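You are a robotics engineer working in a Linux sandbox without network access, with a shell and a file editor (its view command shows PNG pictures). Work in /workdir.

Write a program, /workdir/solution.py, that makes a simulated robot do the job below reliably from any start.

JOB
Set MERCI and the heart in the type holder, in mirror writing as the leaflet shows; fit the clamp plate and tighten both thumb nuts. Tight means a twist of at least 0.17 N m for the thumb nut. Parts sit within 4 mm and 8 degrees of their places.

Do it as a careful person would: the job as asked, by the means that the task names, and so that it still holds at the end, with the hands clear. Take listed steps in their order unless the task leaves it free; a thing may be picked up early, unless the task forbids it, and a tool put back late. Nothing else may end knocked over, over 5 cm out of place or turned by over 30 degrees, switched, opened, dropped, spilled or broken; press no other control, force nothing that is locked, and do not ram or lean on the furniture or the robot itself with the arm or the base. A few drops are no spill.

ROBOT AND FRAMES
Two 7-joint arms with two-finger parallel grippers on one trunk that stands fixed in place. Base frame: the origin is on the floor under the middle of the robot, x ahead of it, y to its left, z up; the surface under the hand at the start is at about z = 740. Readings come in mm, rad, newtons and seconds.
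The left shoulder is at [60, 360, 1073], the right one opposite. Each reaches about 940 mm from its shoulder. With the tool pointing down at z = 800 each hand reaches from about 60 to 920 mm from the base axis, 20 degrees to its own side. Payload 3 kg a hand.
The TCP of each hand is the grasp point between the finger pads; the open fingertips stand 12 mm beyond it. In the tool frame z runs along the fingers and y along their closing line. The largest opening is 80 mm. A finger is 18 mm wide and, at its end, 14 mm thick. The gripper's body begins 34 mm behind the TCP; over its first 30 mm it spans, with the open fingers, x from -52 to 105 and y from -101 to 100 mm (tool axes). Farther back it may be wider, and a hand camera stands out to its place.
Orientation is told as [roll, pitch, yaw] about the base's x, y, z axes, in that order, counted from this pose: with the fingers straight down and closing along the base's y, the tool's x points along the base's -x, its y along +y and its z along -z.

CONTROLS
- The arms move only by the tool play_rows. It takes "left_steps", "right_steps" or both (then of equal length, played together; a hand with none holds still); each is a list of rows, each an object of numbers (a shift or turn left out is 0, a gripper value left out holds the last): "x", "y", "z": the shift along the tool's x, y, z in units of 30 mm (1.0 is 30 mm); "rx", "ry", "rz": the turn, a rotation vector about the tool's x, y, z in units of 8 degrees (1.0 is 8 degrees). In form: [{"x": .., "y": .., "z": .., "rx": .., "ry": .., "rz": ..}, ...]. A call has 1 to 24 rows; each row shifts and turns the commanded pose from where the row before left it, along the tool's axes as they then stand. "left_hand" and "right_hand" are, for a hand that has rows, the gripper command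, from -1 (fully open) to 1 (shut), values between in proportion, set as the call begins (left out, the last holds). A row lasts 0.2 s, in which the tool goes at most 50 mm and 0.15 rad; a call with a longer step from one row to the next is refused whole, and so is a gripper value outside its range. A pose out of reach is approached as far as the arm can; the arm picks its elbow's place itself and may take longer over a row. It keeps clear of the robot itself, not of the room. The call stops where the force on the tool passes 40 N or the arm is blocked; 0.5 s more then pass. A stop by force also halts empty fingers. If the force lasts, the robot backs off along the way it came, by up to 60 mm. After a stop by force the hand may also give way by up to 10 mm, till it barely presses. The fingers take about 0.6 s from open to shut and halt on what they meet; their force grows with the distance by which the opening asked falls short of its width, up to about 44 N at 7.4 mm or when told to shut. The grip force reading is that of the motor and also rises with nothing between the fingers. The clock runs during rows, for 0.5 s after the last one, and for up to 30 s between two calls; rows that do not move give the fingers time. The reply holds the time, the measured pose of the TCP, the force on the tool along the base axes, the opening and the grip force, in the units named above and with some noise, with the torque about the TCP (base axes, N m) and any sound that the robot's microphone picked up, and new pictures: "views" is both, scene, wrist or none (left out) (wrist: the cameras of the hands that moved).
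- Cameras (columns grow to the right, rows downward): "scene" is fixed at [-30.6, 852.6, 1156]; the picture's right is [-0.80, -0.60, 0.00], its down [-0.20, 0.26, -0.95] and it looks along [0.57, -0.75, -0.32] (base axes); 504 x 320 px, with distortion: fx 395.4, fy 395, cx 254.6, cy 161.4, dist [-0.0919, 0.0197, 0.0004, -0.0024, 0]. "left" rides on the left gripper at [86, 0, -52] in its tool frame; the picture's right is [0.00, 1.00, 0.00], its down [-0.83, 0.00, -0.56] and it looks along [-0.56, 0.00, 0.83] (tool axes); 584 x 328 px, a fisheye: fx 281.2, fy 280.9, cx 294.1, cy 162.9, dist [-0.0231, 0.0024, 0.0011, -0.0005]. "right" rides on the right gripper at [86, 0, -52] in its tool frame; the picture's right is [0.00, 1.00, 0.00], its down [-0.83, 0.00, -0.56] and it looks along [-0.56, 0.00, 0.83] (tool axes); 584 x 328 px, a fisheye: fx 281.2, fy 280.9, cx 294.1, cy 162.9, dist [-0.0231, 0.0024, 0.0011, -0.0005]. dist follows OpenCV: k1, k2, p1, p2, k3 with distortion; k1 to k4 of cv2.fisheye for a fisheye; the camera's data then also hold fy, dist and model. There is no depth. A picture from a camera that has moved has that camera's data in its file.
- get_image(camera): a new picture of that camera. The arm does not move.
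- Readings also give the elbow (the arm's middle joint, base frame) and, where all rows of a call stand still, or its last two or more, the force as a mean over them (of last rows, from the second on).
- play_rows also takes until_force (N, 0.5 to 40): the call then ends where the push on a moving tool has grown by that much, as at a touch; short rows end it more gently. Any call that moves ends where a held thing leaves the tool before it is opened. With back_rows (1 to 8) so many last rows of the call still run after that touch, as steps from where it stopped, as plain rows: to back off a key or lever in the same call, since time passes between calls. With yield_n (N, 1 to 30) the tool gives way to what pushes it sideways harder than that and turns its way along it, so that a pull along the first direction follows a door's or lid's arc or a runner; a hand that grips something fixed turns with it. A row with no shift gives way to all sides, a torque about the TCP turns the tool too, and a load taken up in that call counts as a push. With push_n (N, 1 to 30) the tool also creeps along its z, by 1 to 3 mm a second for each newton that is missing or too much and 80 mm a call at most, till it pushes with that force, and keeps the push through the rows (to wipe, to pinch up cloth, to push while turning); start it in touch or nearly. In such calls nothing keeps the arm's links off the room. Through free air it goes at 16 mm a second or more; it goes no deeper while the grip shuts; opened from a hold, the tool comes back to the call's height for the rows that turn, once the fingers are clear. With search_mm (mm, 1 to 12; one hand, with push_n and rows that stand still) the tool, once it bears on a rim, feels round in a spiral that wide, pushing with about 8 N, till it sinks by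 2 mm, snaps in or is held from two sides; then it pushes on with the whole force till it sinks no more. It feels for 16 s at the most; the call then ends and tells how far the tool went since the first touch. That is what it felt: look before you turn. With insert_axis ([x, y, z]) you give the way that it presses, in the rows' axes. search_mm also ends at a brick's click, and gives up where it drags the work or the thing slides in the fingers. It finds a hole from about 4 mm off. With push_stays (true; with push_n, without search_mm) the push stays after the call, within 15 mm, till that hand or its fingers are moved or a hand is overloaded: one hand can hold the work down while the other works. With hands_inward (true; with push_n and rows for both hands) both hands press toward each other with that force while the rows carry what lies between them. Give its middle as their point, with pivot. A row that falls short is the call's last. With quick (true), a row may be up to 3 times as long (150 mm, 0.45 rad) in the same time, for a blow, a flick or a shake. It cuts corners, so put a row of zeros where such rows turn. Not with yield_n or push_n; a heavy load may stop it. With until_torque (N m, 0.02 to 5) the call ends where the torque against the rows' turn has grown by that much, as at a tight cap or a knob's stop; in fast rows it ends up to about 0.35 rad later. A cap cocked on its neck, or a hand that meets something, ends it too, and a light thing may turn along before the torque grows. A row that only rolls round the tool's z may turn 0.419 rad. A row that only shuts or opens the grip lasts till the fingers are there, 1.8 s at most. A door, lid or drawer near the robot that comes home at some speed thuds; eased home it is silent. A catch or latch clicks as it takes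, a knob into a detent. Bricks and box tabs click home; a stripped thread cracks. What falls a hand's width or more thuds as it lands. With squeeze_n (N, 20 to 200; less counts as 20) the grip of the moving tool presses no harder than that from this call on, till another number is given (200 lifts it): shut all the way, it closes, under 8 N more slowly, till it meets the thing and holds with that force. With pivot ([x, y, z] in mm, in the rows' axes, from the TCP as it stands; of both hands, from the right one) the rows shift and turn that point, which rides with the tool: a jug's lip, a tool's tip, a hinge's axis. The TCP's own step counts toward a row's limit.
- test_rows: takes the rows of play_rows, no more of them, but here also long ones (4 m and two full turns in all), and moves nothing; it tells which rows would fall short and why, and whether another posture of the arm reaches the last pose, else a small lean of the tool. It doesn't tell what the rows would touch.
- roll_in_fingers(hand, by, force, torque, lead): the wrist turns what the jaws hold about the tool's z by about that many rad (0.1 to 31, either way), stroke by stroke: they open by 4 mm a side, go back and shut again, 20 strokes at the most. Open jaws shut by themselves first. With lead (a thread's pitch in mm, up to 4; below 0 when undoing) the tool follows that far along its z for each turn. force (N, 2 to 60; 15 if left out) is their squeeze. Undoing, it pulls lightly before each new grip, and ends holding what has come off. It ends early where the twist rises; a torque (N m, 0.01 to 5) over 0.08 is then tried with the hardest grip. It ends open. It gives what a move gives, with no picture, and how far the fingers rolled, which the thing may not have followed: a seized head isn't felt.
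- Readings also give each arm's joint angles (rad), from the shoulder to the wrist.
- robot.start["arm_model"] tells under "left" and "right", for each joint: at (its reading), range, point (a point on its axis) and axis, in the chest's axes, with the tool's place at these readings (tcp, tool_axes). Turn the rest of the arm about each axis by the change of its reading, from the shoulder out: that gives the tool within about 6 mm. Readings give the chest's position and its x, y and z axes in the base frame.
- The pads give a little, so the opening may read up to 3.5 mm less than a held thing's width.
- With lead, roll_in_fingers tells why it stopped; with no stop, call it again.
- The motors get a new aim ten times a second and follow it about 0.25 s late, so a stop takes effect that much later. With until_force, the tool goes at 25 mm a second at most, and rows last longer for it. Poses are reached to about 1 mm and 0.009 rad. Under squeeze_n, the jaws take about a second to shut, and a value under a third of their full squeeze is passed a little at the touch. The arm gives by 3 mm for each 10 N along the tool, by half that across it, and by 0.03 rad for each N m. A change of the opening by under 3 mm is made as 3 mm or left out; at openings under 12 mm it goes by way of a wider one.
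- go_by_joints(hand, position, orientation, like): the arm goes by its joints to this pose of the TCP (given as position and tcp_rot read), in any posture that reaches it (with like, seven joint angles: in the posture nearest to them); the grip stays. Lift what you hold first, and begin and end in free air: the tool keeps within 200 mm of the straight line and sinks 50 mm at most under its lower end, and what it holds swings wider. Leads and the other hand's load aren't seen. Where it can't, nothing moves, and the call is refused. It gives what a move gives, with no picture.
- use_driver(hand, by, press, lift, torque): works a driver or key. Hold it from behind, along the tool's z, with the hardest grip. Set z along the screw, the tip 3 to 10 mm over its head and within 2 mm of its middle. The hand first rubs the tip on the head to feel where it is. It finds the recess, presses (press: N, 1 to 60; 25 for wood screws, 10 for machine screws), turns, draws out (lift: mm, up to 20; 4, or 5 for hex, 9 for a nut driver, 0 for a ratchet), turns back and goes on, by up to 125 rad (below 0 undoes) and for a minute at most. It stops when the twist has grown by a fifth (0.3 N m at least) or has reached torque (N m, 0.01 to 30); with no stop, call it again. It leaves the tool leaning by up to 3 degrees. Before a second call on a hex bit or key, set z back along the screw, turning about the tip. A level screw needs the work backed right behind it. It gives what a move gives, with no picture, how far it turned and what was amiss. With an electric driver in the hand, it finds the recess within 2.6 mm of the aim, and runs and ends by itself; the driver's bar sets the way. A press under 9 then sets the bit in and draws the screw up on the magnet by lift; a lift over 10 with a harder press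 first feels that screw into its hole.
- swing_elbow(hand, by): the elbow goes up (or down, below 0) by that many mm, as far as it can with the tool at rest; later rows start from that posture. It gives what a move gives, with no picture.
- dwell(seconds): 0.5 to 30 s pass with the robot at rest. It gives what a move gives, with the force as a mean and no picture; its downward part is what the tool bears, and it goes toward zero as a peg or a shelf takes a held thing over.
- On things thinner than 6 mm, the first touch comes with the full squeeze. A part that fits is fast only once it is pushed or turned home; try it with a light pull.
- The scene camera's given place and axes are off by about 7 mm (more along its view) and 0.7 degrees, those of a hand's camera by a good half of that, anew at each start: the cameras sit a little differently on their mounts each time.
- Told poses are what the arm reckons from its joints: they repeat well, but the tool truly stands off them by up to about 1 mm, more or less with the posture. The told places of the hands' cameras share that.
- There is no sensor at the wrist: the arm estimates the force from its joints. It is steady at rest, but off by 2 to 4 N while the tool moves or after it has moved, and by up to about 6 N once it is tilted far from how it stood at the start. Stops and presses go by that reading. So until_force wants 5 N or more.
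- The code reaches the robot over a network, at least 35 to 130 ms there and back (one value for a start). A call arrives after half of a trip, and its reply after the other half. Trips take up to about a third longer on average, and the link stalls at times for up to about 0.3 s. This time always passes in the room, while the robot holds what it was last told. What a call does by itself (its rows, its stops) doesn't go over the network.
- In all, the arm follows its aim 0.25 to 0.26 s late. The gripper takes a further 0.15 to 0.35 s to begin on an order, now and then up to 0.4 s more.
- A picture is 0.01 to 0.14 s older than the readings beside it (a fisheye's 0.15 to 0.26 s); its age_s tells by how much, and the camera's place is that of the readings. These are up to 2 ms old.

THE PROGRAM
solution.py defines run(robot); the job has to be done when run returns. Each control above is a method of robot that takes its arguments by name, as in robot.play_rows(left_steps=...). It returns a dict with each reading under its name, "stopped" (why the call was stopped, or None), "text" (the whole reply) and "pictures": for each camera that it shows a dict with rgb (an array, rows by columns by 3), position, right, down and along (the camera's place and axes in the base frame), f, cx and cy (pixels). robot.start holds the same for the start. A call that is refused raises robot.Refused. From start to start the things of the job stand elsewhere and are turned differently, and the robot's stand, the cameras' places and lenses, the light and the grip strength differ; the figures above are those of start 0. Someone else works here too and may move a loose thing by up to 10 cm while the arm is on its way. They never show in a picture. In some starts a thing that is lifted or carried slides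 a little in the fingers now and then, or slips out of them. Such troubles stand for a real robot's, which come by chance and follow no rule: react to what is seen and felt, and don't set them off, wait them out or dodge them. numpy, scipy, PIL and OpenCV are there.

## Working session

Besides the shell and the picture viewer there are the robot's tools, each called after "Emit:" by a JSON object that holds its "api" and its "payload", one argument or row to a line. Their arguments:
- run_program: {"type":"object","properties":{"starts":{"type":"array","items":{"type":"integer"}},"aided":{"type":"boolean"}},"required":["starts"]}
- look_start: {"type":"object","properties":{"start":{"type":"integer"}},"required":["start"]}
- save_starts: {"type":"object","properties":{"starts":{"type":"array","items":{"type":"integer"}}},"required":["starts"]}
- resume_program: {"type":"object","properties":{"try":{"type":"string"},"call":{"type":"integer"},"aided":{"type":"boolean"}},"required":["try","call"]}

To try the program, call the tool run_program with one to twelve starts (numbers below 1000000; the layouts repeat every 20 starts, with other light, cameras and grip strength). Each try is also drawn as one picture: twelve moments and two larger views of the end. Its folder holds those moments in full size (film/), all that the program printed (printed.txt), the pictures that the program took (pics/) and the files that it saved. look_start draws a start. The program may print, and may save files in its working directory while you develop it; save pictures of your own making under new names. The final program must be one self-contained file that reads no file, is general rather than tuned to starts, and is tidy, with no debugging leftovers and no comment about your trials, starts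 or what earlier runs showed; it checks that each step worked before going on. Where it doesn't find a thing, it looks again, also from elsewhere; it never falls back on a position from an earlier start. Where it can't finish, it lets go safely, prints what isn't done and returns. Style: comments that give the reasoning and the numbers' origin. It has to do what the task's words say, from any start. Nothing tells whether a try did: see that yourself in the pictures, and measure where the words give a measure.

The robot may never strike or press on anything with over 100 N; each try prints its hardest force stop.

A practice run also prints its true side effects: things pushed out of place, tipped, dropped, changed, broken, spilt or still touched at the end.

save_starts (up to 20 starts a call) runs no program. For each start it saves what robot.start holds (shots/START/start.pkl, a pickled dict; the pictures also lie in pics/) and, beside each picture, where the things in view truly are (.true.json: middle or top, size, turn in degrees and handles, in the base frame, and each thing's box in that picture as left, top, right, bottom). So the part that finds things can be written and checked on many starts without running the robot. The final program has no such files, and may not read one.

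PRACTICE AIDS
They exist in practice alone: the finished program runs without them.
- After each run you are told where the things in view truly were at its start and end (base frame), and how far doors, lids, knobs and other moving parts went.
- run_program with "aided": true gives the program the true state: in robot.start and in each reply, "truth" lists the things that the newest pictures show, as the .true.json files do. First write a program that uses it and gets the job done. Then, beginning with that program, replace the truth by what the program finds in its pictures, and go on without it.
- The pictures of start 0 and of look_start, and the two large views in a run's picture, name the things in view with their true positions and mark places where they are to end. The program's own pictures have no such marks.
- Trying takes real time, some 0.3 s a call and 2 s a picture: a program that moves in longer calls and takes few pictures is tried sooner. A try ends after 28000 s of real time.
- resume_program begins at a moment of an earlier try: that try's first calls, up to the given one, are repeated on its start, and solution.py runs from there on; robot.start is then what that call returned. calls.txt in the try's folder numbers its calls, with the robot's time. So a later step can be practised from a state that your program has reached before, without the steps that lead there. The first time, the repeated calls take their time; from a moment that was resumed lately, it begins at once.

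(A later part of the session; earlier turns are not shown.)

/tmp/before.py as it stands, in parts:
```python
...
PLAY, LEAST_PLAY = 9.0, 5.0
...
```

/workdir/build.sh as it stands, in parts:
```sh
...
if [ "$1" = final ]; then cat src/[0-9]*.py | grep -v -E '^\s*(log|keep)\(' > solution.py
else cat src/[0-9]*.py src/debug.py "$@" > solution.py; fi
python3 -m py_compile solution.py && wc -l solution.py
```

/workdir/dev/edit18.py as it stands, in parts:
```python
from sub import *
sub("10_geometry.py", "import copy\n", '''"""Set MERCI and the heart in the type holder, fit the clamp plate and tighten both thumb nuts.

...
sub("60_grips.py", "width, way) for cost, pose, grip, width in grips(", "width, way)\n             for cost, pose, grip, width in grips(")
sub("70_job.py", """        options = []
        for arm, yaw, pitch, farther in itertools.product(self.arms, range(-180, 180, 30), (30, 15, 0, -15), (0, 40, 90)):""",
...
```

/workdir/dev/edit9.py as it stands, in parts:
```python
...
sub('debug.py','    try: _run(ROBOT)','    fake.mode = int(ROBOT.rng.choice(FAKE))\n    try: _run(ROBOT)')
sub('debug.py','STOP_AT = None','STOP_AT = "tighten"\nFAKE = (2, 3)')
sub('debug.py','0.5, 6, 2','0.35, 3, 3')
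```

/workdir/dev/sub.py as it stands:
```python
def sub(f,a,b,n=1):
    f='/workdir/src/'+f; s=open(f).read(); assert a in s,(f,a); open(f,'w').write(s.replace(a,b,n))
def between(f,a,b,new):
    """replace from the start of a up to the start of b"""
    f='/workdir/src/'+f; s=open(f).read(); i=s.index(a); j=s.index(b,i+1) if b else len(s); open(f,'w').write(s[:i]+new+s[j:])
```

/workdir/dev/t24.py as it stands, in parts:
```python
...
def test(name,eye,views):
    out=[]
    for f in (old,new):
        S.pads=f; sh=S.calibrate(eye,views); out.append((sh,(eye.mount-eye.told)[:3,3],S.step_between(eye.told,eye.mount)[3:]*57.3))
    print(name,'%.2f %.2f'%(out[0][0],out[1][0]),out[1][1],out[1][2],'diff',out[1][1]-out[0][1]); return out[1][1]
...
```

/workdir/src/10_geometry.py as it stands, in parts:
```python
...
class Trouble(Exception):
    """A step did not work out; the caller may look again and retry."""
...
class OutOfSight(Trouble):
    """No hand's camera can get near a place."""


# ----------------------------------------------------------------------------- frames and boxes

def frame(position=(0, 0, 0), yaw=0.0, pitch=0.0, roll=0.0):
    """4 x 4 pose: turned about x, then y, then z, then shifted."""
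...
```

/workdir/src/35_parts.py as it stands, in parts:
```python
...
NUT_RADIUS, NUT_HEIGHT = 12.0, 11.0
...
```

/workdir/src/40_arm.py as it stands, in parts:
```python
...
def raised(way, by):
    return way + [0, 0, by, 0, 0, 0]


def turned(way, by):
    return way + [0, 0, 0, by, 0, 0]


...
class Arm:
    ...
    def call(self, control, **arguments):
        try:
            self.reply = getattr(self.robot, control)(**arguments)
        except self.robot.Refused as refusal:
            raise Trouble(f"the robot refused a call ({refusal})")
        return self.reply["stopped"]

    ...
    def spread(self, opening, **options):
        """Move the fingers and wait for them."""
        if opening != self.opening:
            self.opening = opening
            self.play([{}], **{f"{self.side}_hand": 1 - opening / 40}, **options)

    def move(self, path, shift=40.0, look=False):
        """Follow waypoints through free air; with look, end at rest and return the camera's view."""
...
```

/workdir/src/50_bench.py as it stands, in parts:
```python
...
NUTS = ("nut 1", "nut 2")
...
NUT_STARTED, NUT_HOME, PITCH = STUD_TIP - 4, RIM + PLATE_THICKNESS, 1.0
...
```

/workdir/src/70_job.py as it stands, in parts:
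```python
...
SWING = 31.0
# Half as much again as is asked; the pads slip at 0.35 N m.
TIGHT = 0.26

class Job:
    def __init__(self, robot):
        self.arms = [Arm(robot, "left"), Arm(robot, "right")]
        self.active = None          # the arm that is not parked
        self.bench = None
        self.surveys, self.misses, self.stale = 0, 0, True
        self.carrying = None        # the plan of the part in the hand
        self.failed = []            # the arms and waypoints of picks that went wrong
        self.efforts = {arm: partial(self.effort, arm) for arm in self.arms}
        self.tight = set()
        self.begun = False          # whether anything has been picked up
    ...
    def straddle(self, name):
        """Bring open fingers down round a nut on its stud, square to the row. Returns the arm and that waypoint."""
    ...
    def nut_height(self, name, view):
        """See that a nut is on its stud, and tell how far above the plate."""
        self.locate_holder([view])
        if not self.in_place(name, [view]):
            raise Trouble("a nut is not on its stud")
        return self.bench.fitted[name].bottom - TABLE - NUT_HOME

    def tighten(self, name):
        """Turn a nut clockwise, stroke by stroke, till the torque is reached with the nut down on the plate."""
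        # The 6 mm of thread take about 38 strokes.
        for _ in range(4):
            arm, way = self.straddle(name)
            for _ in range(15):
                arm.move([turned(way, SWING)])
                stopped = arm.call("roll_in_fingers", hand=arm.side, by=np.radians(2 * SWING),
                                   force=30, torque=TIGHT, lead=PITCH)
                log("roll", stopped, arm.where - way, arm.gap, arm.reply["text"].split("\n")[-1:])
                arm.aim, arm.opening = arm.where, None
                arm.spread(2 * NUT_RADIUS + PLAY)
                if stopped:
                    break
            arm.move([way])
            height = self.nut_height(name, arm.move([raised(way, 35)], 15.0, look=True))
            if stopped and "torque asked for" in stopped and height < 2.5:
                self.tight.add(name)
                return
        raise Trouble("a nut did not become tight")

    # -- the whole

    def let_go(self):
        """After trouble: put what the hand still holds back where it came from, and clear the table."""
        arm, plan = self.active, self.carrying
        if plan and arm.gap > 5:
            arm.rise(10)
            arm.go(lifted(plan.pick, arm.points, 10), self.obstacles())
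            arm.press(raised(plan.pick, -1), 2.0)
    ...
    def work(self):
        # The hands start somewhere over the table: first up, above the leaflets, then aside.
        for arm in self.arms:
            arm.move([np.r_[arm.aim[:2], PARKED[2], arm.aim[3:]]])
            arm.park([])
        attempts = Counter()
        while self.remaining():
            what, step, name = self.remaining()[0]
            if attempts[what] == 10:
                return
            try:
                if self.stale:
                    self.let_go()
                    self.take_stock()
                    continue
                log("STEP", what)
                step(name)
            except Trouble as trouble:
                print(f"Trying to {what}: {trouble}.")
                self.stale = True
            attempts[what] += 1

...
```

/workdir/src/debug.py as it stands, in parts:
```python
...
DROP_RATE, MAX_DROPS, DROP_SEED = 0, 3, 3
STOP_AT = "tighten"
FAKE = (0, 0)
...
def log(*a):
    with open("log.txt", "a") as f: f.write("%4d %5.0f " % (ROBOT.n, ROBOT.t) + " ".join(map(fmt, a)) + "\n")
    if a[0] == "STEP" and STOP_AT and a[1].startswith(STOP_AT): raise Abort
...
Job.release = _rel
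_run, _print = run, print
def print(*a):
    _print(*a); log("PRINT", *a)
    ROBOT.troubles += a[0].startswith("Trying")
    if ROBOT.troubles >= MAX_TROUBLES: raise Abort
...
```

```bash
cd /workdir/runs && grep -E "roll|STEP tighten|in place nut" 031_start44/log.txt | cut -c1-260 | awk '{ if ($0 ~ /roll None/) {n++; last=$0} else { if (n) print "   ... " n " strokes; last: " last; n=0; print } }'; for d in 031_*; do grep -h "stopped: roll" $d/log.txt | cut -c1-230; done; cat 031_start44/calls.txt | tail -12 | cut -c1-200
```

```text
 240   433 in place nut 1 0.94 0.00 [0.1 0.2 5.3 -0.0 0.0 0.0]
 254   455 in place nut 2 0.77 0.00 [0.2 -0.2 4.6 0.0 0.0 -0.0]
 254   455 STEP tighten thumb nut 1
 256   457 in place nut 1 0.91 0.00 [-0.4 0.3 5.5 -0.0 -0.0 -0.0]
   ... 15 strokes; last:  302   619 roll None [0.7 0.6 -0.2 -31.0 -0.4 -0.1] 37.90 ['strokes: 2']
 305   623 in place nut 1 0.94 0.00 [-0.5 0.2 2.8 -0.0 -0.0 0.0]
 307   625 in place nut 1 0.95 0.00 [-0.4 0.1 3.2 -0.0 -0.0 -0.0]
   ... 15 strokes; last:  353   787 roll None [0.3 0.1 0.1 -30.9 -0.0 -0.1] 37.60 ['strokes: 2']
 356   791 in place nut 1 0.92 0.00 [-0.4 0.1 0.3 0.0 -0.0 0.0]
 358   793 in place nut 1 0.90 0.00 [-0.4 0.3 0.4 -0.0 -0.0 0.0]
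   ... 6 strokes; last:  377   860 roll None [0.3 -0.1 0.0 -31.4 -0.0 -0.0] 38.10 ['strokes: 2']
 380   878    stopped: roll_in_fingers the twist at the wrist rose to the torque asked for
 380   878 roll the twist at the wrist rose to the torque asked for [-1.0 -0.1 -0.3 19.4 0.1 0.1] 37.40 ['stopped: the twist at the wrist rose to the torque asked for']
 383   881 in place nut 1 0.99 0.00 [-0.5 0.1 -0.8 -0.0 -0.0 0.0]
 383   881 STEP tighten thumb nut 2
 385   883 in place nut 2 0.85 0.00 [-0.1 -0.0 4.6 -0.0 -0.0 -0.0]
   ... 15 strokes; last:  431  1045 roll None [0.1 -0.1 0.5 -30.5 -0.1 -0.4] 37.80 ['strokes: 2']
 434  1049 in place nut 2 0.83 0.00 [-0.2 0.2 1.9 -0.0 -0.0 0.0]
 436  1050 in place nut 2 0.78 0.00 [-0.2 -0.0 1.9 -0.0 -0.0 0.0]
   ... 15 strokes; last:  482  1213 roll None [0.5 0.1 0.0 -31.0 0.3 -0.1] 38.10 ['strokes: 2']
 485  1217 in place nut 2 0.94 0.00 [-0.1 0.1 -0.6 -0.0 -0.0 -0.0]
 487  1219 in place nut 2 0.91 0.00 [-0.2 0.2 -0.6 -0.0 -0.0 0.0]
   ... 6 strokes; last:  506  1297 roll None [-0.6 -0.7 0.8 -6.0 -0.2 -0.0] 38.20 ['strokes: 2']
 509  1312    stopped: roll_in_fingers the twist at the wrist rose to the torque asked for
 509  1312 roll the twist at the wrist rose to the torque asked for [-0.1 0.6 -0.7 27.6 -0.1 -0.0] 36.30 ['stopped: the twist at the wrist rose to the torque asked for']
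 512  1316 in place nut 2 0.93 0.00 [-0.2 -0.3 -0.8 -0.0 -0.0 -0.0]
 380   878    stopped: roll_in_fingers the twist at the wrist rose to the torque asked for
 509  1312    stopped: roll_in_fingers the twist at the wrist rose to the torque asked for
 458   987    stopped: roll_in_fingers the twist at the wrist rose to the torque asked for
 584  1397    stopped: roll_in_fingers the twist at the wrist rose to the torque asked for
 695  1356    stopped: roll_in_fingers the twist at the wrist rose to the torque asked for
 821  1768    stopped: roll_in_fingers the twist at the wrist rose to the torque asked for
 575  1230    stopped: roll_in_fingers the twist at the wrist rose to the torque asked for
 701  1655    stopped: roll_in_fingers the twist at the wrist rose to the torque asked for
 437   931    stopped: roll_in_fingers the twist at the wrist rose to the torque asked for
 563  1345    stopped: roll_in_fingers the twist at the wrist rose to the torque asked for
 394   902    stopped: roll_in_fingers the twist at the wrist rose to the torque asked for
 526  1327    stopped: roll_in_fingers the twist at the wrist rose to the torque asked for
 372   821    stopped: roll_in_fingers the twist at the wrist rose to the torque asked for
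 501  1237    stopped: roll_in_fingers the twist at the wrist rose to the torque asked for
504 1278.6 s play_rows
505 1280.8 s play_rows
506 1297.0 s roll_in_fingers
507 1298.0 s play_rows
508 1299.7 s play_rows
509 1311.8 s roll_in_fingers
510 1313.1 s play_rows
511 1314.5 s play_rows
512 1315.9 s play_rows
513 1316.9 s play_rows
514 1317.1 s test_rows
515 1321.7 s play_rows
```

```bash
cd /workdir && cat > solution.py <<'EOF'
import numpy as np
def run(robot):
    s = robot.start
    side = "left" if s["left_position"][2] < s["right_position"][2] else "right"
    def play(rows, **k): return robot.play_rows(**{side + "_steps": rows}, **k)
    def show(tag, r):
        nuts = [(np.round(t["middle"], 1).tolist(), t.get("turn", t.get("turned"))) for t in r.get("truth") or [] if "nut" in t["name"]]
        print(tag, "yaw %.1f" % np.degrees(r[side + "_tcp_rot"][2]), "Mz %.3f" % r[side + "_moment"][2], "gap", r[side + "_finger_gap"], nuts)
    r = play([{}] * 3, views="wrist"); print([t for t in r["truth"] if "nut" in t["name"]][:1]); show("open", r)
    r = play([{}] * 8, **{side + "_hand": 1}, squeeze_n=200, views="wrist"); show("shut", r)
    for i in range(14):
        show(i, play([{"rz": 0.3 / 8 * (1 if i < 8 else 4)}, {}, {}, {}, {}], views="wrist"))
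EOF
```

```text
(no output)
```

Emit:
{"api": "resume_program", "payload": {
  "try": "031_start58",
  "call": 372,
  "aided": true
}}

```text
start 58: the program crashed; ended at 822 s after 1 calls; force stops 0; side effects: none; picture: runs/033_start58/film.png
truly, at the start (base frame, mm): type holder middle [544.0, 6.0, 757.0], turned -86.0 degrees; heart stamp middle [487.0, 449.0, 758.0], turned -169.0 degrees; letter i stamp middle [402.0, 42.0, 754.0], turned -16.0 degrees; letter c stamp middle [371.0, 347.0, 754.0], turned -138.0 degrees; letter r stamp middle [535.0, 185.0, 754.0], turned -151.0 degrees; letter e stamp middle [389.0, 179.0, 754.0], turned 125.0 degrees; letter m stamp middle [591.0, 147.0, 754.0], turned 94.0 degrees; clamp plate middle [451.0, -201.0, 756.0], turned -70.0 degrees; thumb nut middle [572.0, -159.0, 746.0], turned 5.0 degrees; thumb nut middle [406.0, -16.0, 746.0], turned 70.0 degrees; letter l stamp middle [556.0, 303.0, 760.0], turned -90.0 degrees; letter a stamp middle [494.0, 355.0, 760.0], turned -90.0 degrees; type board middle [525.0, 329.0, 743.0], turned -90.0 degrees; leaflet middle [800.0, 40.0, 873.0], turned -92.0 degrees; small flower middle [418.0, 593.0, 758.0], turned -56.0 degrees; clamp rest middle [423.0, -211.0, 747.0], turned -70.0 degrees
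truly, at the end (base frame, mm): type holder middle [543.0, 5.0, 757.0], turned -87.0 degrees; heart stamp middle [491.0, 37.0, 766.0], turned -87.0 degrees; letter i stamp middle [492.0, 21.0, 766.0], turned -86.0 degrees; letter c stamp middle [493.0, 8.0, 766.0], turned -86.0 degrees; letter r stamp middle [494.0, -7.0, 766.0], turned -86.0 degrees; letter e stamp middle [495.0, -20.0, 766.0], turned -87.0 degrees; letter m stamp middle [496.0, -36.0, 766.0], turned -87.0 degrees; clamp plate middle [493.0, 1.0, 763.0], turned -86.0 degrees; thumb nut middle [497.0, -66.0, 770.0], turned -92.0 degrees; thumb nut middle [489.0, 70.0, 776.0], turned 59.0 degrees; clamp rest middle [423.0, -211.0, 747.0], turned -70.0 degrees; leaflet middle [800.0, 40.0, 873.0], turned -92.0 degrees; keychain bar middle [515.0, -770.0, 814.0], turned -90.0 degrees; new bead middle [478.0, -641.0, 757.0], turned -90.0 degrees; end knob middle [478.0, -587.0, 755.0], turned -90.0 degrees; large bead middle [532.0, -641.0, 757.0], turned -90.0 degrees
[{'name': 'thumb nut', 'centre': [497.0, -66.0, 770.0], 'size': [25.0, 24.0, 11.0], 'yaw': -92.0, 'tilt': 0, 'foot_top_z': [765.0, 776.0]}]
Traceback (most recent call last):
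  File "solution.py", line 9, in run
    r = play([{}] * 3, views="wrist"); print([t for t in r["truth"] if "nut" in t["name"]][:1]); show("open", r)
                                                                                                 ~~~~^^^^^^^^^^^
  File "solution.py", line 7, in show
    nuts = [(np.round(t["middle"], 1).tolist(), t.get("turn", t.get("turned"))) for t in r.get("truth") or [] if "nut" in t["name"]]
                      ~^^^^^^^^^^
KeyError: 'middle'
```

```bash
cd /workdir && sed -i 's/nuts = \[.*/nuts = [t["yaw"] for t in r.get("truth") or [] if "nut" in t["name"] or "holder" in t["name"]]/' solution.py && cat solution.py | sed -n 7p
```

```text
        nuts = [t["yaw"] for t in r.get("truth") or [] if "nut" in t["name"] or "holder" in t["name"]]
```

Emit:
{"api": "resume_program", "payload": {
  "try": "031_start58",
  "call": 372,
  "aided": true
}}

```text
start 58: the program ran to its end; ended at 847 s after 16 calls; force stops 0; side effects: wj nut is still touched; picture: runs/034_start58/film.png
truly, at the start (base frame, mm): type holder middle [544.0, 6.0, 757.0], turned -86.0 degrees; heart stamp middle [487.0, 449.0, 758.0], turned -169.0 degrees; letter i stamp middle [402.0, 42.0, 754.0], turned -16.0 degrees; letter c stamp middle [371.0, 347.0, 754.0], turned -138.0 degrees; letter r stamp middle [535.0, 185.0, 754.0], turned -151.0 degrees; letter e stamp middle [389.0, 179.0, 754.0], turned 125.0 degrees; letter m stamp middle [591.0, 147.0, 754.0], turned 94.0 degrees; clamp plate middle [451.0, -201.0, 756.0], turned -70.0 degrees; thumb nut middle [572.0, -159.0, 746.0], turned 5.0 degrees; thumb nut middle [406.0, -16.0, 746.0], turned 70.0 degrees; letter l stamp middle [556.0, 303.0, 760.0], turned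 -90.0 degrees; letter a stamp middle [494.0, 355.0, 760.0], turned -90.0 degrees; type board middle [525.0, 329.0, 743.0], turned -90.0 degrees; leaflet middle [800.0, 40.0, 873.0], turned -92.0 degrees; small flower middle [418.0, 593.0, 758.0], turned -56.0 degrees; clamp rest middle [423.0, -211.0, 747.0], turned -70.0 degrees
truly, at the end (base frame, mm): type holder middle [543.0, 5.0, 757.0], turned -87.0 degrees; heart stamp middle [491.0, 37.0, 766.0], turned -87.0 degrees; letter i stamp middle [492.0, 21.0, 766.0], turned -86.0 degrees; letter c stamp middle [493.0, 8.0, 766.0], turned -86.0 degrees; letter r stamp middle [494.0, -7.0, 766.0], turned -87.0 degrees; letter e stamp middle [495.0, -20.0, 766.0], turned -87.0 degrees; letter m stamp middle [496.0, -36.0, 766.0], turned -87.0 degrees; clamp plate middle [493.0, 1.0, 762.0], turned -86.0 degrees; thumb nut middle [497.0, -66.0, 770.0], turned -99.0 degrees; thumb nut middle [489.0, 70.0, 776.0], turned 59.0 degrees; clamp rest middle [423.0, -211.0, 747.0], turned -70.0 degrees; leaflet middle [800.0, 40.0, 873.0], turned -92.0 degrees; keychain bar middle [515.0, -770.0, 814.0], turned -90.0 degrees; new bead middle [478.0, -641.0, 757.0], turned -90.0 degrees; end knob middle [478.0, -587.0, 755.0], turned -90.0 degrees; large bead middle [532.0, -641.0, 757.0], turned -90.0 degrees
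[{'name': 'thumb nut', 'centre': [497.0, -66.0, 770.0], 'size': [25.0, 24.0, 11.0], 'yaw': -92.0, 'tilt': 0, 'foot_top_z': [765.0, 776.0]}]
open yaw -65.3 Mz -0.040 gap 38.0 [-87.0, -92.0, 59.0]
shut yaw -65.2 Mz 0.040 gap 23.9 [-87.0, -92.0, 59.0]
0 yaw -65.2 Mz -0.050 gap 23.9 [-87.0, -92.0, 59.0]
1 yaw -65.6 Mz 0.010 gap 23.9 [-87.0, -92.0, 59.0]
2 yaw -66.0 Mz 0.030 gap 23.9 [-87.0, -92.0, 59.0]
3 yaw -66.0 Mz 0.030 gap 23.9 [-87.0, -92.0, 59.0]
4 yaw -66.4 Mz 0.040 gap 23.9 [-87.0, -93.0, 59.0]
5 yaw -66.8 Mz 0.060 gap 23.9 [-87.0, -93.0, 59.0]
6 yaw -66.8 Mz 0.020 gap 23.9 [-87.0, -93.0, 59.0]
7 yaw -67.2 Mz 0.060 gap 23.9 [-87.0, -94.0, 59.0]
8 yaw -68.7 Mz 0.010 gap 23.9 [-87.0, -95.0, 59.0]
9 yaw -69.7 Mz 0.000 gap 23.9 [-87.0, -95.0, 59.0]
10 yaw -71.0 Mz -0.010 gap 23.9 [-87.0, -96.0, 59.0]
11 yaw -72.1 Mz 0.040 gap 23.9 [-87.0, -97.0, 59.0]
12 yaw -73.3 Mz 0.080 gap 23.9 [-87.0, -98.0, 59.0]
13 yaw -74.6 Mz 0.090 gap 23.9 [-87.0, -99.0, 59.0]
```

```bash
cd /workdir && cat > solution.py <<'EOF'
import numpy as np
def run(robot):
    s = robot.start
    print(s["text"][-700:])
    side = "left" if s["left_position"][2] < s["right_position"][2] else "right"
    def play(rows, **k): return robot.play_rows(**{side + "_steps": rows}, **k)
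    def show(tag, r):
        nuts = [t["yaw"] for t in r.get("truth") or [] if "nut" in t["name"] or "holder" in t["name"]]
        print(tag, "yaw %.1f" % np.degrees(r[side + "_tcp_rot"][2]), "M", r[side + "_moment"], "F", r[side + "_ft_force"], nuts[:2])
    r = play([{}] * 8, **{side + "_hand": 1}, squeeze_n=200, views="wrist"); show("shut", r)
    for i in range(20):
        show(i, play([{"rz": 2.5 / 8}, {}, {}, {}, {}, {}], views="wrist"))
EOF
grep -n "roll_in_fingers" runs/031_start58/calls.txt | sed -n 30,40p; grep -E "^ 3(69|72) " runs/031_start58/log.txt | cut -c1-200
```

```text
345:345 735.0 s roll_in_fingers
354:354 752.1 s roll_in_fingers
357:357 762.7 s roll_in_fingers
360:360 773.0 s roll_in_fingers
363:363 783.5 s roll_in_fingers
366:366 793.7 s roll_in_fingers
369:369 804.2 s roll_in_fingers
372:372 821.3 s roll_in_fingers
381:381 839.1 s roll_in_fingers
384:384 849.6 s roll_in_fingers
387:387 859.8 s roll_in_fingers
 369   804 roll None [-0.7 -0.2 0.2 -31.0 -0.1 0.2] 38.40 ['strokes: 2']
 372   821    stopped: roll_in_fingers the twist at the wrist rose to the torque asked for
 372   821 roll the twist at the wrist rose to the torque asked for [0.0 0.1 0.8 21.3 -0.1 -0.0] 38.00 ['stopped: the twist at the wrist rose to the torque asked for']
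```

Emit:
{"api": "resume_program", "payload": {
  "try": "031_start58",
  "call": 372,
  "aided": true
}}

```text
start 58: the program ran to its end; ended at 859 s after 21 calls; force stops 0; side effects: wj nut is still touched; picture: runs/035_start58/film.png
truly, at the start (base frame, mm): type holder middle [544.0, 6.0, 757.0], turned -86.0 degrees; heart stamp middle [487.0, 449.0, 758.0], turned -169.0 degrees; letter i stamp middle [402.0, 42.0, 754.0], turned -16.0 degrees; letter c stamp middle [371.0, 347.0, 754.0], turned -138.0 degrees; letter r stamp middle [535.0, 185.0, 754.0], turned -151.0 degrees; letter e stamp middle [389.0, 179.0, 754.0], turned 125.0 degrees; letter m stamp middle [591.0, 147.0, 754.0], turned 94.0 degrees; clamp plate middle [451.0, -201.0, 756.0], turned -70.0 degrees; thumb nut middle [572.0, -159.0, 746.0], turned 5.0 degrees; thumb nut middle [406.0, -16.0, 746.0], turned 70.0 degrees; letter l stamp middle [556.0, 303.0, 760.0], turned -90.0 degrees; letter a stamp middle [494.0, 355.0, 760.0], turned -90.0 degrees; type board middle [525.0, 329.0, 743.0], turned -90.0 degrees; leaflet middle [800.0, 40.0, 873.0], turned -92.0 degrees; small flower middle [418.0, 593.0, 758.0], turned -56.0 degrees; clamp rest middle [423.0, -211.0, 747.0], turned -70.0 degrees
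truly, at the end (base frame, mm): type holder middle [543.0, 5.0, 757.0], turned -87.0 degrees; heart stamp middle [491.0, 37.0, 766.0], turned -87.0 degrees; letter i stamp middle [492.0, 21.0, 766.0], turned -86.0 degrees; letter c stamp middle [493.0, 8.0, 766.0], turned -87.0 degrees; letter r stamp middle [494.0, -7.0, 766.0], turned -87.0 degrees; letter e stamp middle [495.0, -20.0, 766.0], turned -87.0 degrees; letter m stamp middle [496.0, -36.0, 766.0], turned -87.0 degrees; clamp plate middle [493.0, 1.0, 762.0], turned -87.0 degrees; thumb nut middle [497.0, -66.0, 770.0], turned -107.0 degrees; thumb nut middle [489.0, 70.0, 776.0], turned 59.0 degrees; clamp rest middle [423.0, -211.0, 747.0], turned -70.0 degrees; leaflet middle [800.0, 40.0, 873.0], turned -92.0 degrees; keychain bar middle [515.0, -770.0, 814.0], turned -90.0 degrees; new bead middle [478.0, -641.0, 757.0], turned -90.0 degrees; type board middle [525.0, 329.0, 743.0], turned -90.0 degrees; end knob middle [478.0, -587.0, 755.0], turned -90.0 degrees
, 0.0, -0.04]
left_finger_gap: 38.0
left_finger_force: 0.1
left_joint angles: [0.496, 0.672, 0.269, 1.953, -0.318, 0.555, -0.159]
left_elbow: [277.0, 217.0, 1270.9]
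right_position: [338.7, -669.0, 1121.5]
right_tcp_rot: [-0.002, 0.002, -0.353]
right_ft_force: [0.5, -0.8, -2.0]
right_mean force: [0.54, -0.79, -1.99]
right_moment: [-0.06, 0.15, 0.05]
right_finger_gap: 27.7
right_finger_force: 0.1
right_joint angles: [-0.642, -0.443, -0.171, 2.386, -0.08, 1.196, -0.415]
right_elbow: [1.9, -334.2, 1392.9]
chest position: [-0.0, 0.0, 1073.0]
chest axes: [[1.0, 0.0, 0.0], [0.0, 1.0, 0.0], [0.0, 0.0, 1.0]]
fingers rolled: 0.471
strokes: 2
stopped: the twist at the wrist rose to the torque asked for
shut yaw -65.2 M [0.13, 0.04, -0.02] F [-0.3, -0.6, 2.4] [-87.0, -92.0]
0 yaw -67.4 M [0.01, -0.06, 0.01] F [-0.6, -0.7, 1.3] [-87.0, -93.0]
1 yaw -69.8 M [0.19, -0.1, -0.04] F [-1.2, -1.9, 0.2] [-87.0, -93.0]
2 yaw -72.3 M [0.02, 0.01, 0.01] F [-0.8, -0.5, 0.8] [-87.0, -94.0]
3 yaw -74.9 M [0.04, -0.21, 0.09] F [-1.7, -0.1, 0.4] [-87.0, -95.0]
4 yaw -77.4 M [-0.09, -0.04, 0.1] F [-0.3, 0.2, 1.5] [-87.0, -95.0]
5 yaw -79.9 M [0.03, 0.02, 0.07] F [0.7, -1.4, 1.5] [-87.0, -95.0]
6 yaw -82.5 M [0.1, -0.25, 0.07] F [-1.3, -0.9, 1.2] [-87.0, -96.0]
7 yaw -85.1 M [-0.01, -0.07, 0.09] F [-1.8, 1.2, 1.3] [-87.0, -96.0]
8 yaw -87.7 M [0.03, -0.25, 0.09] F [-0.9, -0.9, 0.5] [-87.0, -96.0]
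9 yaw -90.0 M [-0.11, -0.08, 0.05] F [-0.3, 0.9, 2.6] [-87.0, -96.0]
10 yaw -92.6 M [-0.03, -0.09, -0.06] F [0.1, 0.0, 0.7] [-87.0, -96.0]
11 yaw -94.9 M [-0.08, -0.13, 0.01] F [-1.6, 0.8, 0.9] [-87.0, -96.0]
12 yaw -97.4 M [-0.08, -0.21, 0.1] F [-1.4, -0.9, 0.9] [-87.0, -97.0]
13 yaw -99.9 M [-0.14, -0.11, 0.01] F [-2.9, 1.7, 1.5] [-87.0, -98.0]
14 yaw -102.5 M [-0.01, -0.04, 0.07] F [0.1, -0.7, 1.1] [-87.0, -100.0]
15 yaw -104.9 M [-0.16, -0.22, 0.02] F [-2.0, 2.7, 1.6] [-87.0, -102.0]
16 yaw -107.4 M [0.06, -0.09, 0.05] F [-1.5, 1.3, 3.3] [-87.0, -104.0]
17 yaw -109.9 M [0.05, -0.02, 0.07] F [-3.8, 0.4, 3.0] [-87.0, -105.0]
18 yaw -112.4 M [-0.04, -0.07, 0.14] F [-4.5, 0.0, 1.8] [-87.0, -106.0]
19 yaw -114.7 M [-0.08, 0.01, 0.09] F [0.0, 1.0, 1.2] [-87.0, -107.0]
```

```bash
cd /workdir && cat src/ex3.py src/ex4.py | cut -c1-220; ls runs | head -30; grep -l -i "roll" runs/0[01]*/printed.txt
```

```text
def run(robot):
    A=mkarm(robot,'right'); A.aim[3]+=360; st(A)
    def nut(): return [(t['centre'][:2],t['yaw']) for t in truth(A) if t['name'] in('type holder',) or ('nut' in t['name'] and t['centre'][2]>760)]
    def at(d,z=0): return np.array([408.1,-39.0,779.5+z,266.4+d,0,0])
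    for k,o in enumerate([dict(by=0.6,torque=0.2,lead=1),dict(by=0.6,torque=0.25,force=60,lead=1),dict(by=0.6,torque=0.3,force=60),dict(by=0.6,torque=0.4,force=60,lead=1)]):
        A.move([at(30)],10,opening=32)
        A.reply=robot.roll_in_fingers(hand='right',**o); A.aim=A.where; st(A,'roll'); tail(A); print(o,nut())
    A.move([at(0,4)],10,opening=32)
    jaws(A,0); st(A,'grip')
    for i in range(8):
        A.play([dict(z=2/30)]); st(A,'push%d'%i)
        if A.reply['stopped']: break
    jaws(A,32); st(A,'open')
np.set_printoptions(suppress=True,linewidth=200,precision=2)
def run(robot):
    s=robot.start
    s.setdefault('pictures',{})
    s['pictures']['left']=robot.get_image(camera='left')['pictures']['left']
    A=Arm(robot,'left'); mid=A.aim.copy(); print(mid, A.gap)
    def nut(): return [(t['centre'][:2],t['yaw']) for t in robot.get_image(camera='left')['truth'] if t['name'] in('type holder',) or ('nut' in t['name'] and t['centre'][2]>760)]
    def tail(): return [l for l in A.reply['text'].split('\n') if not l.startswith(('left_','right_','t:','chest'))]
    A.opening=None
    for shut in (1,0):
      for step in (2,5):
        for thr in (0.1,0.15,0.2,0.25,0.3,0.4):
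            out=[]
            for rep in range(2 if shut else 2*(thr<0.3)):
                A.spread(33); A.move([turned(mid,20-20*rep)])
                if shut: A.spread(0)
                a=A.where[3]; f=A.reading('finger_force')
                st=A.play(rows_through(A.aim,between(A.aim,turned(A.aim,-20),5,step)),until_torque=thr)
                out.append((bool(st),round(float(A.where[3]-a),1),float(A.reading('moment')[2]))); A.aim=A.where if st else turned(A.aim,-20)
            print(shut,step,thr,out,f)
      print(nut())
    for o in [dict(by=0.6,torque=0.26,lead=1),dict(by=1.05,torque=0.26,lead=1),dict(by=0.6,torque=0.26,lead=1,force=30),dict(by=1.05,torque=0.26,lead=1,force=30),dict(by=0.3,torque=0.22,force=30),dict(by=0.6,torque=0.22)
        A.spread(33); A.move([turned(mid,30)]); t=A.reply['t']
        A.reply=robot.roll_in_fingers(hand='left',**o); A.aim=A.where; A.opening=None
        print(o,round(A.reply['t']-t,1),A.where-mid,tail())
    print(nut())
024_start0
024_start1
024_start11
024_start13
024_start16
024_start17
024_start2
024_start6
024_start7
024_start9
025_start10
025_start12
025_start13
025_start14
025_start18
025_start2
025_start4
025_start9
026_start23
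026_start24
026_start25
026_start28
026_start29
026_start31
026_start35
026_start39
027_start20
027_start21
027_start22
027_start26grep: runs/0[01]*/printed.txt: No such file or directory
```

```bash
cd /workdir && cat > solution.py <<'EOF'
import numpy as np
def run(robot):
    s = robot.start
    side = "left"
    st = {"r": s}
    def play(rows, **k): st["r"] = robot.play_rows(**{side + "_steps": rows}, **k); return st["r"]
    def yaw(): return np.degrees(st["r"][side + "_tcp_rot"][2])
    def nut(): return [t["yaw"] for t in robot.get_image(camera=side)["truth"] if "nut" in t["name"] or "holder" in t["name"]][:2]
    def back():
        play([{}], left_hand=1 - 33 / 40)
        d = yaw() - (-55.5); n = int(abs(d) // 8) + 1
        play([{"rz": d / 8 / n}] * n)
    print(yaw(), nut())
    for torque in (0.1, 0.1, 0.14, 0.14, 0.17, 0.17, 0.2, 0.2, 0.23, 0.26, 0.26, 0.26, 0.3, 0.3, 0.35, 0.35, 0.45, 0.45):
        back(); t = st["r"]["t"]
        st["r"] = r = robot.roll_in_fingers(hand=side, by=np.radians(62), force=30, torque=torque, lead=1.0)
        print(torque, "%.0f s" % (r["t"] - t), "yaw %.1f" % yaw(), nut(), r["left_position"][2], [l for l in r["text"].split("\n") if not l.startswith(("left_", "right_", "t:", "chest"))])
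EOF
```

```text
(no output)
```

Emit:
{"api": "resume_program", "payload": {
  "try": "031_start58",
  "call": 366,
  "aided": true
}}

```text
start 58: the program ran to its end; ended at 1049 s after 73 calls; force stops 0; side effects: none; picture: runs/036_start58/film.png
truly, at the start (base frame, mm): type holder middle [544.0, 6.0, 757.0], turned -86.0 degrees; heart stamp middle [487.0, 449.0, 758.0], turned -169.0 degrees; letter i stamp middle [402.0, 42.0, 754.0], turned -16.0 degrees; letter c stamp middle [371.0, 347.0, 754.0], turned -138.0 degrees; letter r stamp middle [535.0, 185.0, 754.0], turned -151.0 degrees; letter e stamp middle [389.0, 179.0, 754.0], turned 125.0 degrees; letter m stamp middle [591.0, 147.0, 754.0], turned 94.0 degrees; clamp plate middle [451.0, -201.0, 756.0], turned -70.0 degrees; thumb nut middle [572.0, -159.0, 746.0], turned 5.0 degrees; thumb nut middle [406.0, -16.0, 746.0], turned 70.0 degrees; letter l stamp middle [556.0, 303.0, 760.0], turned -90.0 degrees; letter a stamp middle [494.0, 355.0, 760.0], turned -90.0 degrees; type board middle [525.0, 329.0, 743.0], turned -90.0 degrees; leaflet middle [800.0, 40.0, 873.0], turned -92.0 degrees; small flower middle [418.0, 593.0, 758.0], turned -56.0 degrees; clamp rest middle [423.0, -211.0, 747.0], turned -70.0 degrees
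truly, at the end (base frame, mm): type holder middle [543.0, 4.0, 757.0], turned -87.0 degrees; heart stamp middle [491.0, 37.0, 766.0], turned -87.0 degrees; letter i stamp middle [492.0, 21.0, 766.0], turned -87.0 degrees; letter c stamp middle [492.0, 8.0, 766.0], turned -87.0 degrees; letter r stamp middle [493.0, -7.0, 766.0], turned -87.0 degrees; letter e stamp middle [494.0, -20.0, 766.0], turned -87.0 degrees; letter m stamp middle [495.0, -36.0, 766.0], turned -87.0 degrees; clamp plate middle [492.0, 1.0, 762.0], turned -87.0 degrees; thumb nut middle [495.0, -66.0, 770.0], turned -117.0 degrees; thumb nut middle [489.0, 70.0, 776.0], turned 58.0 degrees; clamp rest middle [423.0, -211.0, 747.0], turned -70.0 degrees; leaflet middle [800.0, 40.0, 873.0], turned -92.0 degrees; keychain bar middle [515.0, -770.0, 814.0], turned -90.0 degrees; new bead middle [478.0, -641.0, 757.0], turned -90.0 degrees; type board middle [525.0, 329.0, 743.0], turned -90.0 degrees; end knob middle [478.0, -587.0, 755.0], turned -90.0 degrees
-117.80012267889725 [-87.0, -3.0]
0.1 14 s yaw -73.7 [-87.0, -67.0] 779.0 ['fingers rolled: 0.733', 'strokes: 2', 'stopped: the twist at the wrist rose to the torque asked for']
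0.1 12 s yaw -66.3 [-87.0, -67.0] 779.6 ['fingers rolled: 0.035', 'strokes: 2', 'stopped: the twist at the wrist rose to the torque asked for']
0.14 12 s yaw -69.3 [-87.0, -70.0] 779.3 ['fingers rolled: 0.035', 'strokes: 2', 'stopped: the twist at the wrist rose to the torque asked for']
0.14 13 s yaw -71.1 [-87.0, -72.0] 779.2 ['fingers rolled: 0.035', 'strokes: 2', 'stopped: the twist at the wrist rose to the torque asked for']
0.17 13 s yaw -76.9 [-87.0, -77.0] 778.8 ['fingers rolled: 0.297', 'strokes: 2', 'stopped: the twist at the wrist rose to the torque asked for']
0.17 12 s yaw -57.9 [-87.0, -90.0] 778.9 ['fingers rolled: 0.035', 'strokes: 2', 'stopped: the twist at the wrist rose to the torque asked for']
0.2 12 s yaw -57.6 [-87.0, -94.0] 778.6 ['fingers rolled: 0.035', 'strokes: 2', 'stopped: the twist at the wrist rose to the torque asked for']
0.2 12 s yaw -58.7 [-87.0, -95.0] 778.5 ['fingers rolled: 0.035', 'strokes: 2', 'stopped: the twist at the wrist rose to the torque asked for']
0.23 12 s yaw -60.7 [-87.0, -97.0] 778.3 ['fingers rolled: 0.035', 'strokes: 2', 'stopped: the twist at the wrist rose to the torque asked for']
0.26 12 s yaw -63.8 [-87.0, -100.0] 778.2 ['fingers rolled: 0.035', 'strokes: 2', 'stopped: the twist at the wrist rose to the torque asked for']
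0.26 12 s yaw -67.0 [-86.0, -104.0] 778.1 ['fingers rolled: 0.035', 'strokes: 2', 'stopped: the twist at the wrist rose to the torque asked for']
0.26 12 s yaw -72.0 [-87.0, -106.0] 778.1 ['fingers rolled: 0.209', 'strokes: 2', 'stopped: the twist at the wrist rose to the torque asked for']
0.3 14 s yaw -116.5 [-87.0, -110.0] 778.0 ['fingers rolled: 1.082', 'strokes: 2']
0.3 13 s yaw -76.1 [-86.0, -111.0] 778.0 ['fingers rolled: 0.314', 'strokes: 2', 'stopped: the twist at the wrist rose to the torque asked for']
0.35 13 s yaw -77.9 [-87.0, -112.0] 778.1 ['fingers rolled: 0.384', 'strokes: 2', 'stopped: the twist at the wrist rose to the torque asked for']
0.35 8 s yaw -117.6 [-87.0, -114.0] 778.1 ['fingers rolled: 1.082', 'strokes: 2']
0.45 8 s yaw -117.4 [-87.0, -116.0] 778.4 ['fingers rolled: 1.082', 'strokes: 2']
0.45 8 s yaw -117.5 [-87.0, -117.0] 778.6 ['fingers rolled: 1.082', 'strokes: 2']
```

```bash
cd /workdir && python3 - <<'EOF'
s=open('solution.py').read()
s=s.replace("(0.1, 0.1, 0.14, 0.14, 0.17, 0.17, 0.2, 0.2, 0.23, 0.26, 0.26, 0.26, 0.3, 0.3, 0.35, 0.35, 0.45, 0.45)","(0.22, 0.22) + (0.32,) * 5 + (0.22,) * 2 + (0.6,) * 24")
s=s.replace('''[l for l in r["text"].split("\\n") if not l.startswith(("left_", "right_", "t:", "chest"))])''','''[l[-14:] if l.startswith(("fingers", "stopped")) else l for l in r["text"].split("\\n") if not l.startswith(("left_", "right_", "t:", "chest", "strokes"))])''')
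open('solution.py','w').write(s)
EOF
```

```text
(no output)
```

Emit:
{"api": "resume_program", "payload": {
  "try": "031_start58",
  "call": 366,
  "aided": true
}}

```text
start 58: the program ran to its end; ended at 1183 s after 133 calls; force stops 0; side effects: none; picture: runs/037_start58/film.png
truly, at the start (base frame, mm): type holder middle [544.0, 6.0, 757.0], turned -86.0 degrees; heart stamp middle [487.0, 449.0, 758.0], turned -169.0 degrees; letter i stamp middle [402.0, 42.0, 754.0], turned -16.0 degrees; letter c stamp middle [371.0, 347.0, 754.0], turned -138.0 degrees; letter r stamp middle [535.0, 185.0, 754.0], turned -151.0 degrees; letter e stamp middle [389.0, 179.0, 754.0], turned 125.0 degrees; letter m stamp middle [591.0, 147.0, 754.0], turned 94.0 degrees; clamp plate middle [451.0, -201.0, 756.0], turned -70.0 degrees; thumb nut middle [572.0, -159.0, 746.0], turned 5.0 degrees; thumb nut middle [406.0, -16.0, 746.0], turned 70.0 degrees; letter l stamp middle [556.0, 303.0, 760.0], turned -90.0 degrees; letter a stamp middle [494.0, 355.0, 760.0], turned -90.0 degrees; type board middle [525.0, 329.0, 743.0], turned -90.0 degrees; leaflet middle [800.0, 40.0, 873.0], turned -92.0 degrees; small flower middle [418.0, 593.0, 758.0], turned -56.0 degrees; clamp rest middle [423.0, -211.0, 747.0], turned -70.0 degrees
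truly, at the end (base frame, mm): type holder middle [543.0, 4.0, 757.0], turned -87.0 degrees; heart stamp middle [491.0, 37.0, 766.0], turned -87.0 degrees; letter i stamp middle [492.0, 21.0, 766.0], turned -87.0 degrees; letter c stamp middle [493.0, 8.0, 766.0], turned -87.0 degrees; letter r stamp middle [494.0, -7.0, 766.0], turned -87.0 degrees; letter e stamp middle [494.0, -20.0, 766.0], turned -87.0 degrees; letter m stamp middle [495.0, -36.0, 766.0], turned -87.0 degrees; clamp plate middle [493.0, 1.0, 762.0], turned -87.0 degrees; thumb nut middle [496.0, -66.0, 770.0], turned -126.0 degrees; thumb nut middle [489.0, 70.0, 776.0], turned 58.0 degrees; clamp rest middle [423.0, -211.0, 747.0], turned -70.0 degrees; leaflet middle [800.0, 40.0, 873.0], turned -92.0 degrees; keychain bar middle [515.0, -770.0, 814.0], turned -90.0 degrees; new bead middle [478.0, -641.0, 757.0], turned -90.0 degrees; type board middle [525.0, 329.0, 743.0], turned -90.0 degrees; end knob middle [478.0, -587.0, 755.0], turned -90.0 degrees
-117.80012267889725 [-87.0, -3.0]
0.22 7 s yaw -117.2 [-87.0, -65.0] 779.1 [' rolled: 1.082']
0.22 14 s yaw -64.0 [-87.0, -91.0] 779.8 [' rolled: 0.471', 'rque asked for']
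0.32 12 s yaw -67.3 [-87.0, -103.0] 779.6 [' rolled: 0.035', 'rque asked for']
0.32 12 s yaw -71.4 [-87.0, -106.0] 779.4 [' rolled: 0.209', 'rque asked for']
0.32 13 s yaw -73.0 [-87.0, -107.0] 779.0 [' rolled: 0.035', 'rque asked for']
0.32 12 s yaw -74.3 [-87.0, -108.0] 778.9 [' rolled: 0.192', 'rque asked for']
0.32 8 s yaw -117.6 [-87.0, -111.0] 778.7 [' rolled: 1.082']
0.22 12 s yaw -77.8 [-87.0, -112.0] 778.6 [' rolled: 0.367', 'rque asked for']
0.22 12 s yaw -78.3 [-87.0, -113.0] 778.3 [' rolled: 0.367', 'rque asked for']
0.6 8 s yaw -117.4 [-87.0, -115.0] 778.1 [' rolled: 1.082']
0.6 8 s yaw -117.4 [-87.0, -116.0] 778.2 [' rolled: 1.082']
0.6 8 s yaw -117.5 [-87.0, -117.0] 778.6 [' rolled: 1.082']
0.6 8 s yaw -117.4 [-87.0, -118.0] 778.3 [' rolled: 1.082']
0.6 8 s yaw -117.6 [-87.0, -119.0] 778.2 [' rolled: 1.082']
0.6 8 s yaw -117.4 [-87.0, -120.0] 778.1 [' rolled: 1.082']
0.6 8 s yaw -117.5 [-87.0, -120.0] 778.1 [' rolled: 1.082']
0.6 8 s yaw -117.7 [-87.0, -120.0] 778.1 [' rolled: 1.082']
0.6 7 s yaw -117.1 [-87.0, -121.0] 777.8 [' rolled: 1.082']
0.6 8 s yaw -117.4 [-87.0, -121.0] 777.8 [' rolled: 1.082']
0.6 7 s yaw -117.4 [-87.0, -122.0] 777.7 [' rolled: 1.082']
0.6 7 s yaw -117.5 [-87.0, -122.0] 777.4 [' rolled: 1.082']
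0.6 7 s yaw -117.5 [-87.0, -122.0] 777.8 [' rolled: 1.082']
0.6 7 s yaw -117.4 [-87.0, -123.0] 777.6 [' rolled: 1.082']
0.6 7 s yaw -117.1 [-87.0, -123.0] 777.7 [' rolled: 1.082']
0.6 9 s yaw -117.3 [-87.0, -124.0] 777.3 [' rolled: 1.082']
0.6 7 s yaw -117.4 [-87.0, -124.0] 777.5 [' rolled: 1.082']
0.6 8 s yaw -117.5 [-87.0, -124.0] 777.2 [' rolled: 1.082']
0.6 7 s yaw -117.4 [-87.0, -125.0] 777.5 [' rolled: 1.082']
0.6 7 s yaw -117.7 [-87.0, -125.0] 777.4 [' rolled: 1.082']
0.6 7 s yaw -117.4 [-87.0, -125.0] 777.3 [' rolled: 1.082']
0.6 7 s yaw -117.1 [-87.0, -126.0] 777.3 [' rolled: 1.082']
0.6 8 s yaw -117.7 [-87.0, -126.0] 777.3 [' rolled: 1.082']
0.6 8 s yaw -117.8 [-87.0, -126.0] 777.3 [' rolled: 1.082']
```

```bash
cd /workdir/dev && cat > edit19.py <<'EOF'
from sub import *
between("70_job.py", "# Half as much again as is asked", "\n\nclass Job:", """# Twists in N m. The wrist's estimate is about 0.05 unsure, so the first lies that much above the 0.17 that is
# asked. At about the second the pads slip, which spares the thread.
TIGHT, FIRM = 0.22, 0.34
""")
between("70_job.py", "    def tighten(self, name):", "    # -- the whole", '''    def stroke(self, arm, way, torque):
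        """Turn a straddled nut clockwise as far as the row of stamps allows, and tell whether a torque was reached."""
        arm.move([turned(way, SWING)])
        stopped = arm.call("roll_in_fingers", hand=arm.side, by=np.radians(2 * SWING),
                           force=30, torque=torque, lead=PITCH)
        log("roll", torque, bool(stopped), arm.where - way, nut_yaw(arm, way, stopped or torque == FIRM))
        arm.aim, arm.opening = arm.where, None
        arm.spread(2 * NUT_RADIUS + PLAY)
        if stopped and "torque asked for" not in stopped:
            raise Trouble(f"turning a nut ended early ({stopped})")
        return bool(stopped)

    def tighten(self, name):
        """Turn a nut, stroke by stroke, till it is down on the plate and withstands the torque."""
        # The 6 mm of thread take about 38 strokes.
        for _ in range(4):
            arm, way = self.straddle(name)
            tight = any(self.stroke(arm, way, TIGHT) for _ in range(15))
            if tight:
                # A single reading may be a peak. Harder strokes give a margin, and a last one is the test.
                for _ in range(4):
                    self.stroke(arm, way, FIRM)
                tight = self.stroke(arm, way, TIGHT)
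            arm.move([way])
            height = self.nut_height(name, arm.move([raised(way, 35)], 15.0, look=True))
            if tight and height < 2.5:
                self.tight.add(name)
                return
        raise Trouble("a nut did not become tight")

''')
sub("70_job.py", """            except Trouble as trouble:
                print(f"Trying to {what}: {trouble}.")""", """            except FAULTS as trouble:
                print(f"Trying to {what}: {trouble}.")""")
sub("70_job.py", """            except Trouble as trouble:
                print(f"Clearing""", """            except FAULTS as trouble:
                print(f"Clearing""")
sub("70_job.py", """    except Trouble as trouble:
        print(f"Giving up""", """    except FAULTS as trouble:
        print(f"Giving up""")
sub("10_geometry.py", '''    """No hand's camera can get near a place."""
''', '''    """No hand's camera can get near a place."""


# A fit may also break down on a picture that shows nothing of what was expected.
FAULTS = (Trouble, ValueError, cv2.error)
''')
sub("debug.py", "_run, _print = run, print\n", '''def nut_yaw(arm, way, want):
    if not want: return ""
    r = ROBOT.r.get_image(camera=arm.side); ROBOT.pics += 1; ROBOT.n += 1
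    T = r.get("truth") or []
    nuts = [t["yaw"] for t in T if "nut" in t["name"] and np.hypot(*(np.array(t["centre"][:2]) - way[:2])) < 20]
    holder = [t["yaw"] for t in T if "holder" in t["name"]]
    return "NUT %s holder %s" % (nuts, holder)
_finish = Job.finish
RECHECK = True
def _fin(self):
    if RECHECK and len(self.tight) == 2:
        for name in NUTS:
            log("RECHECK", name); arm, way = self.straddle(name); log("before", nut_yaw(arm, way, True))
            for _ in range(3): self.stroke(arm, way, FIRM)
            arm.move([way]); arm.move([raised(way, 35)], 15.0)
    _finish(self)
Job.finish = _fin
_run, _print = run, print
''')
sub("debug.py", 'STOP_AT = "tighten"', 'STOP_AT = None')
EOF
python3 edit19.py && cd .. && ./build.sh final && python3 dev/lint.py && ./build.sh
```

```text
2117 solution.py
unused: ['run']
undefined: set()
2254 solution.py
```

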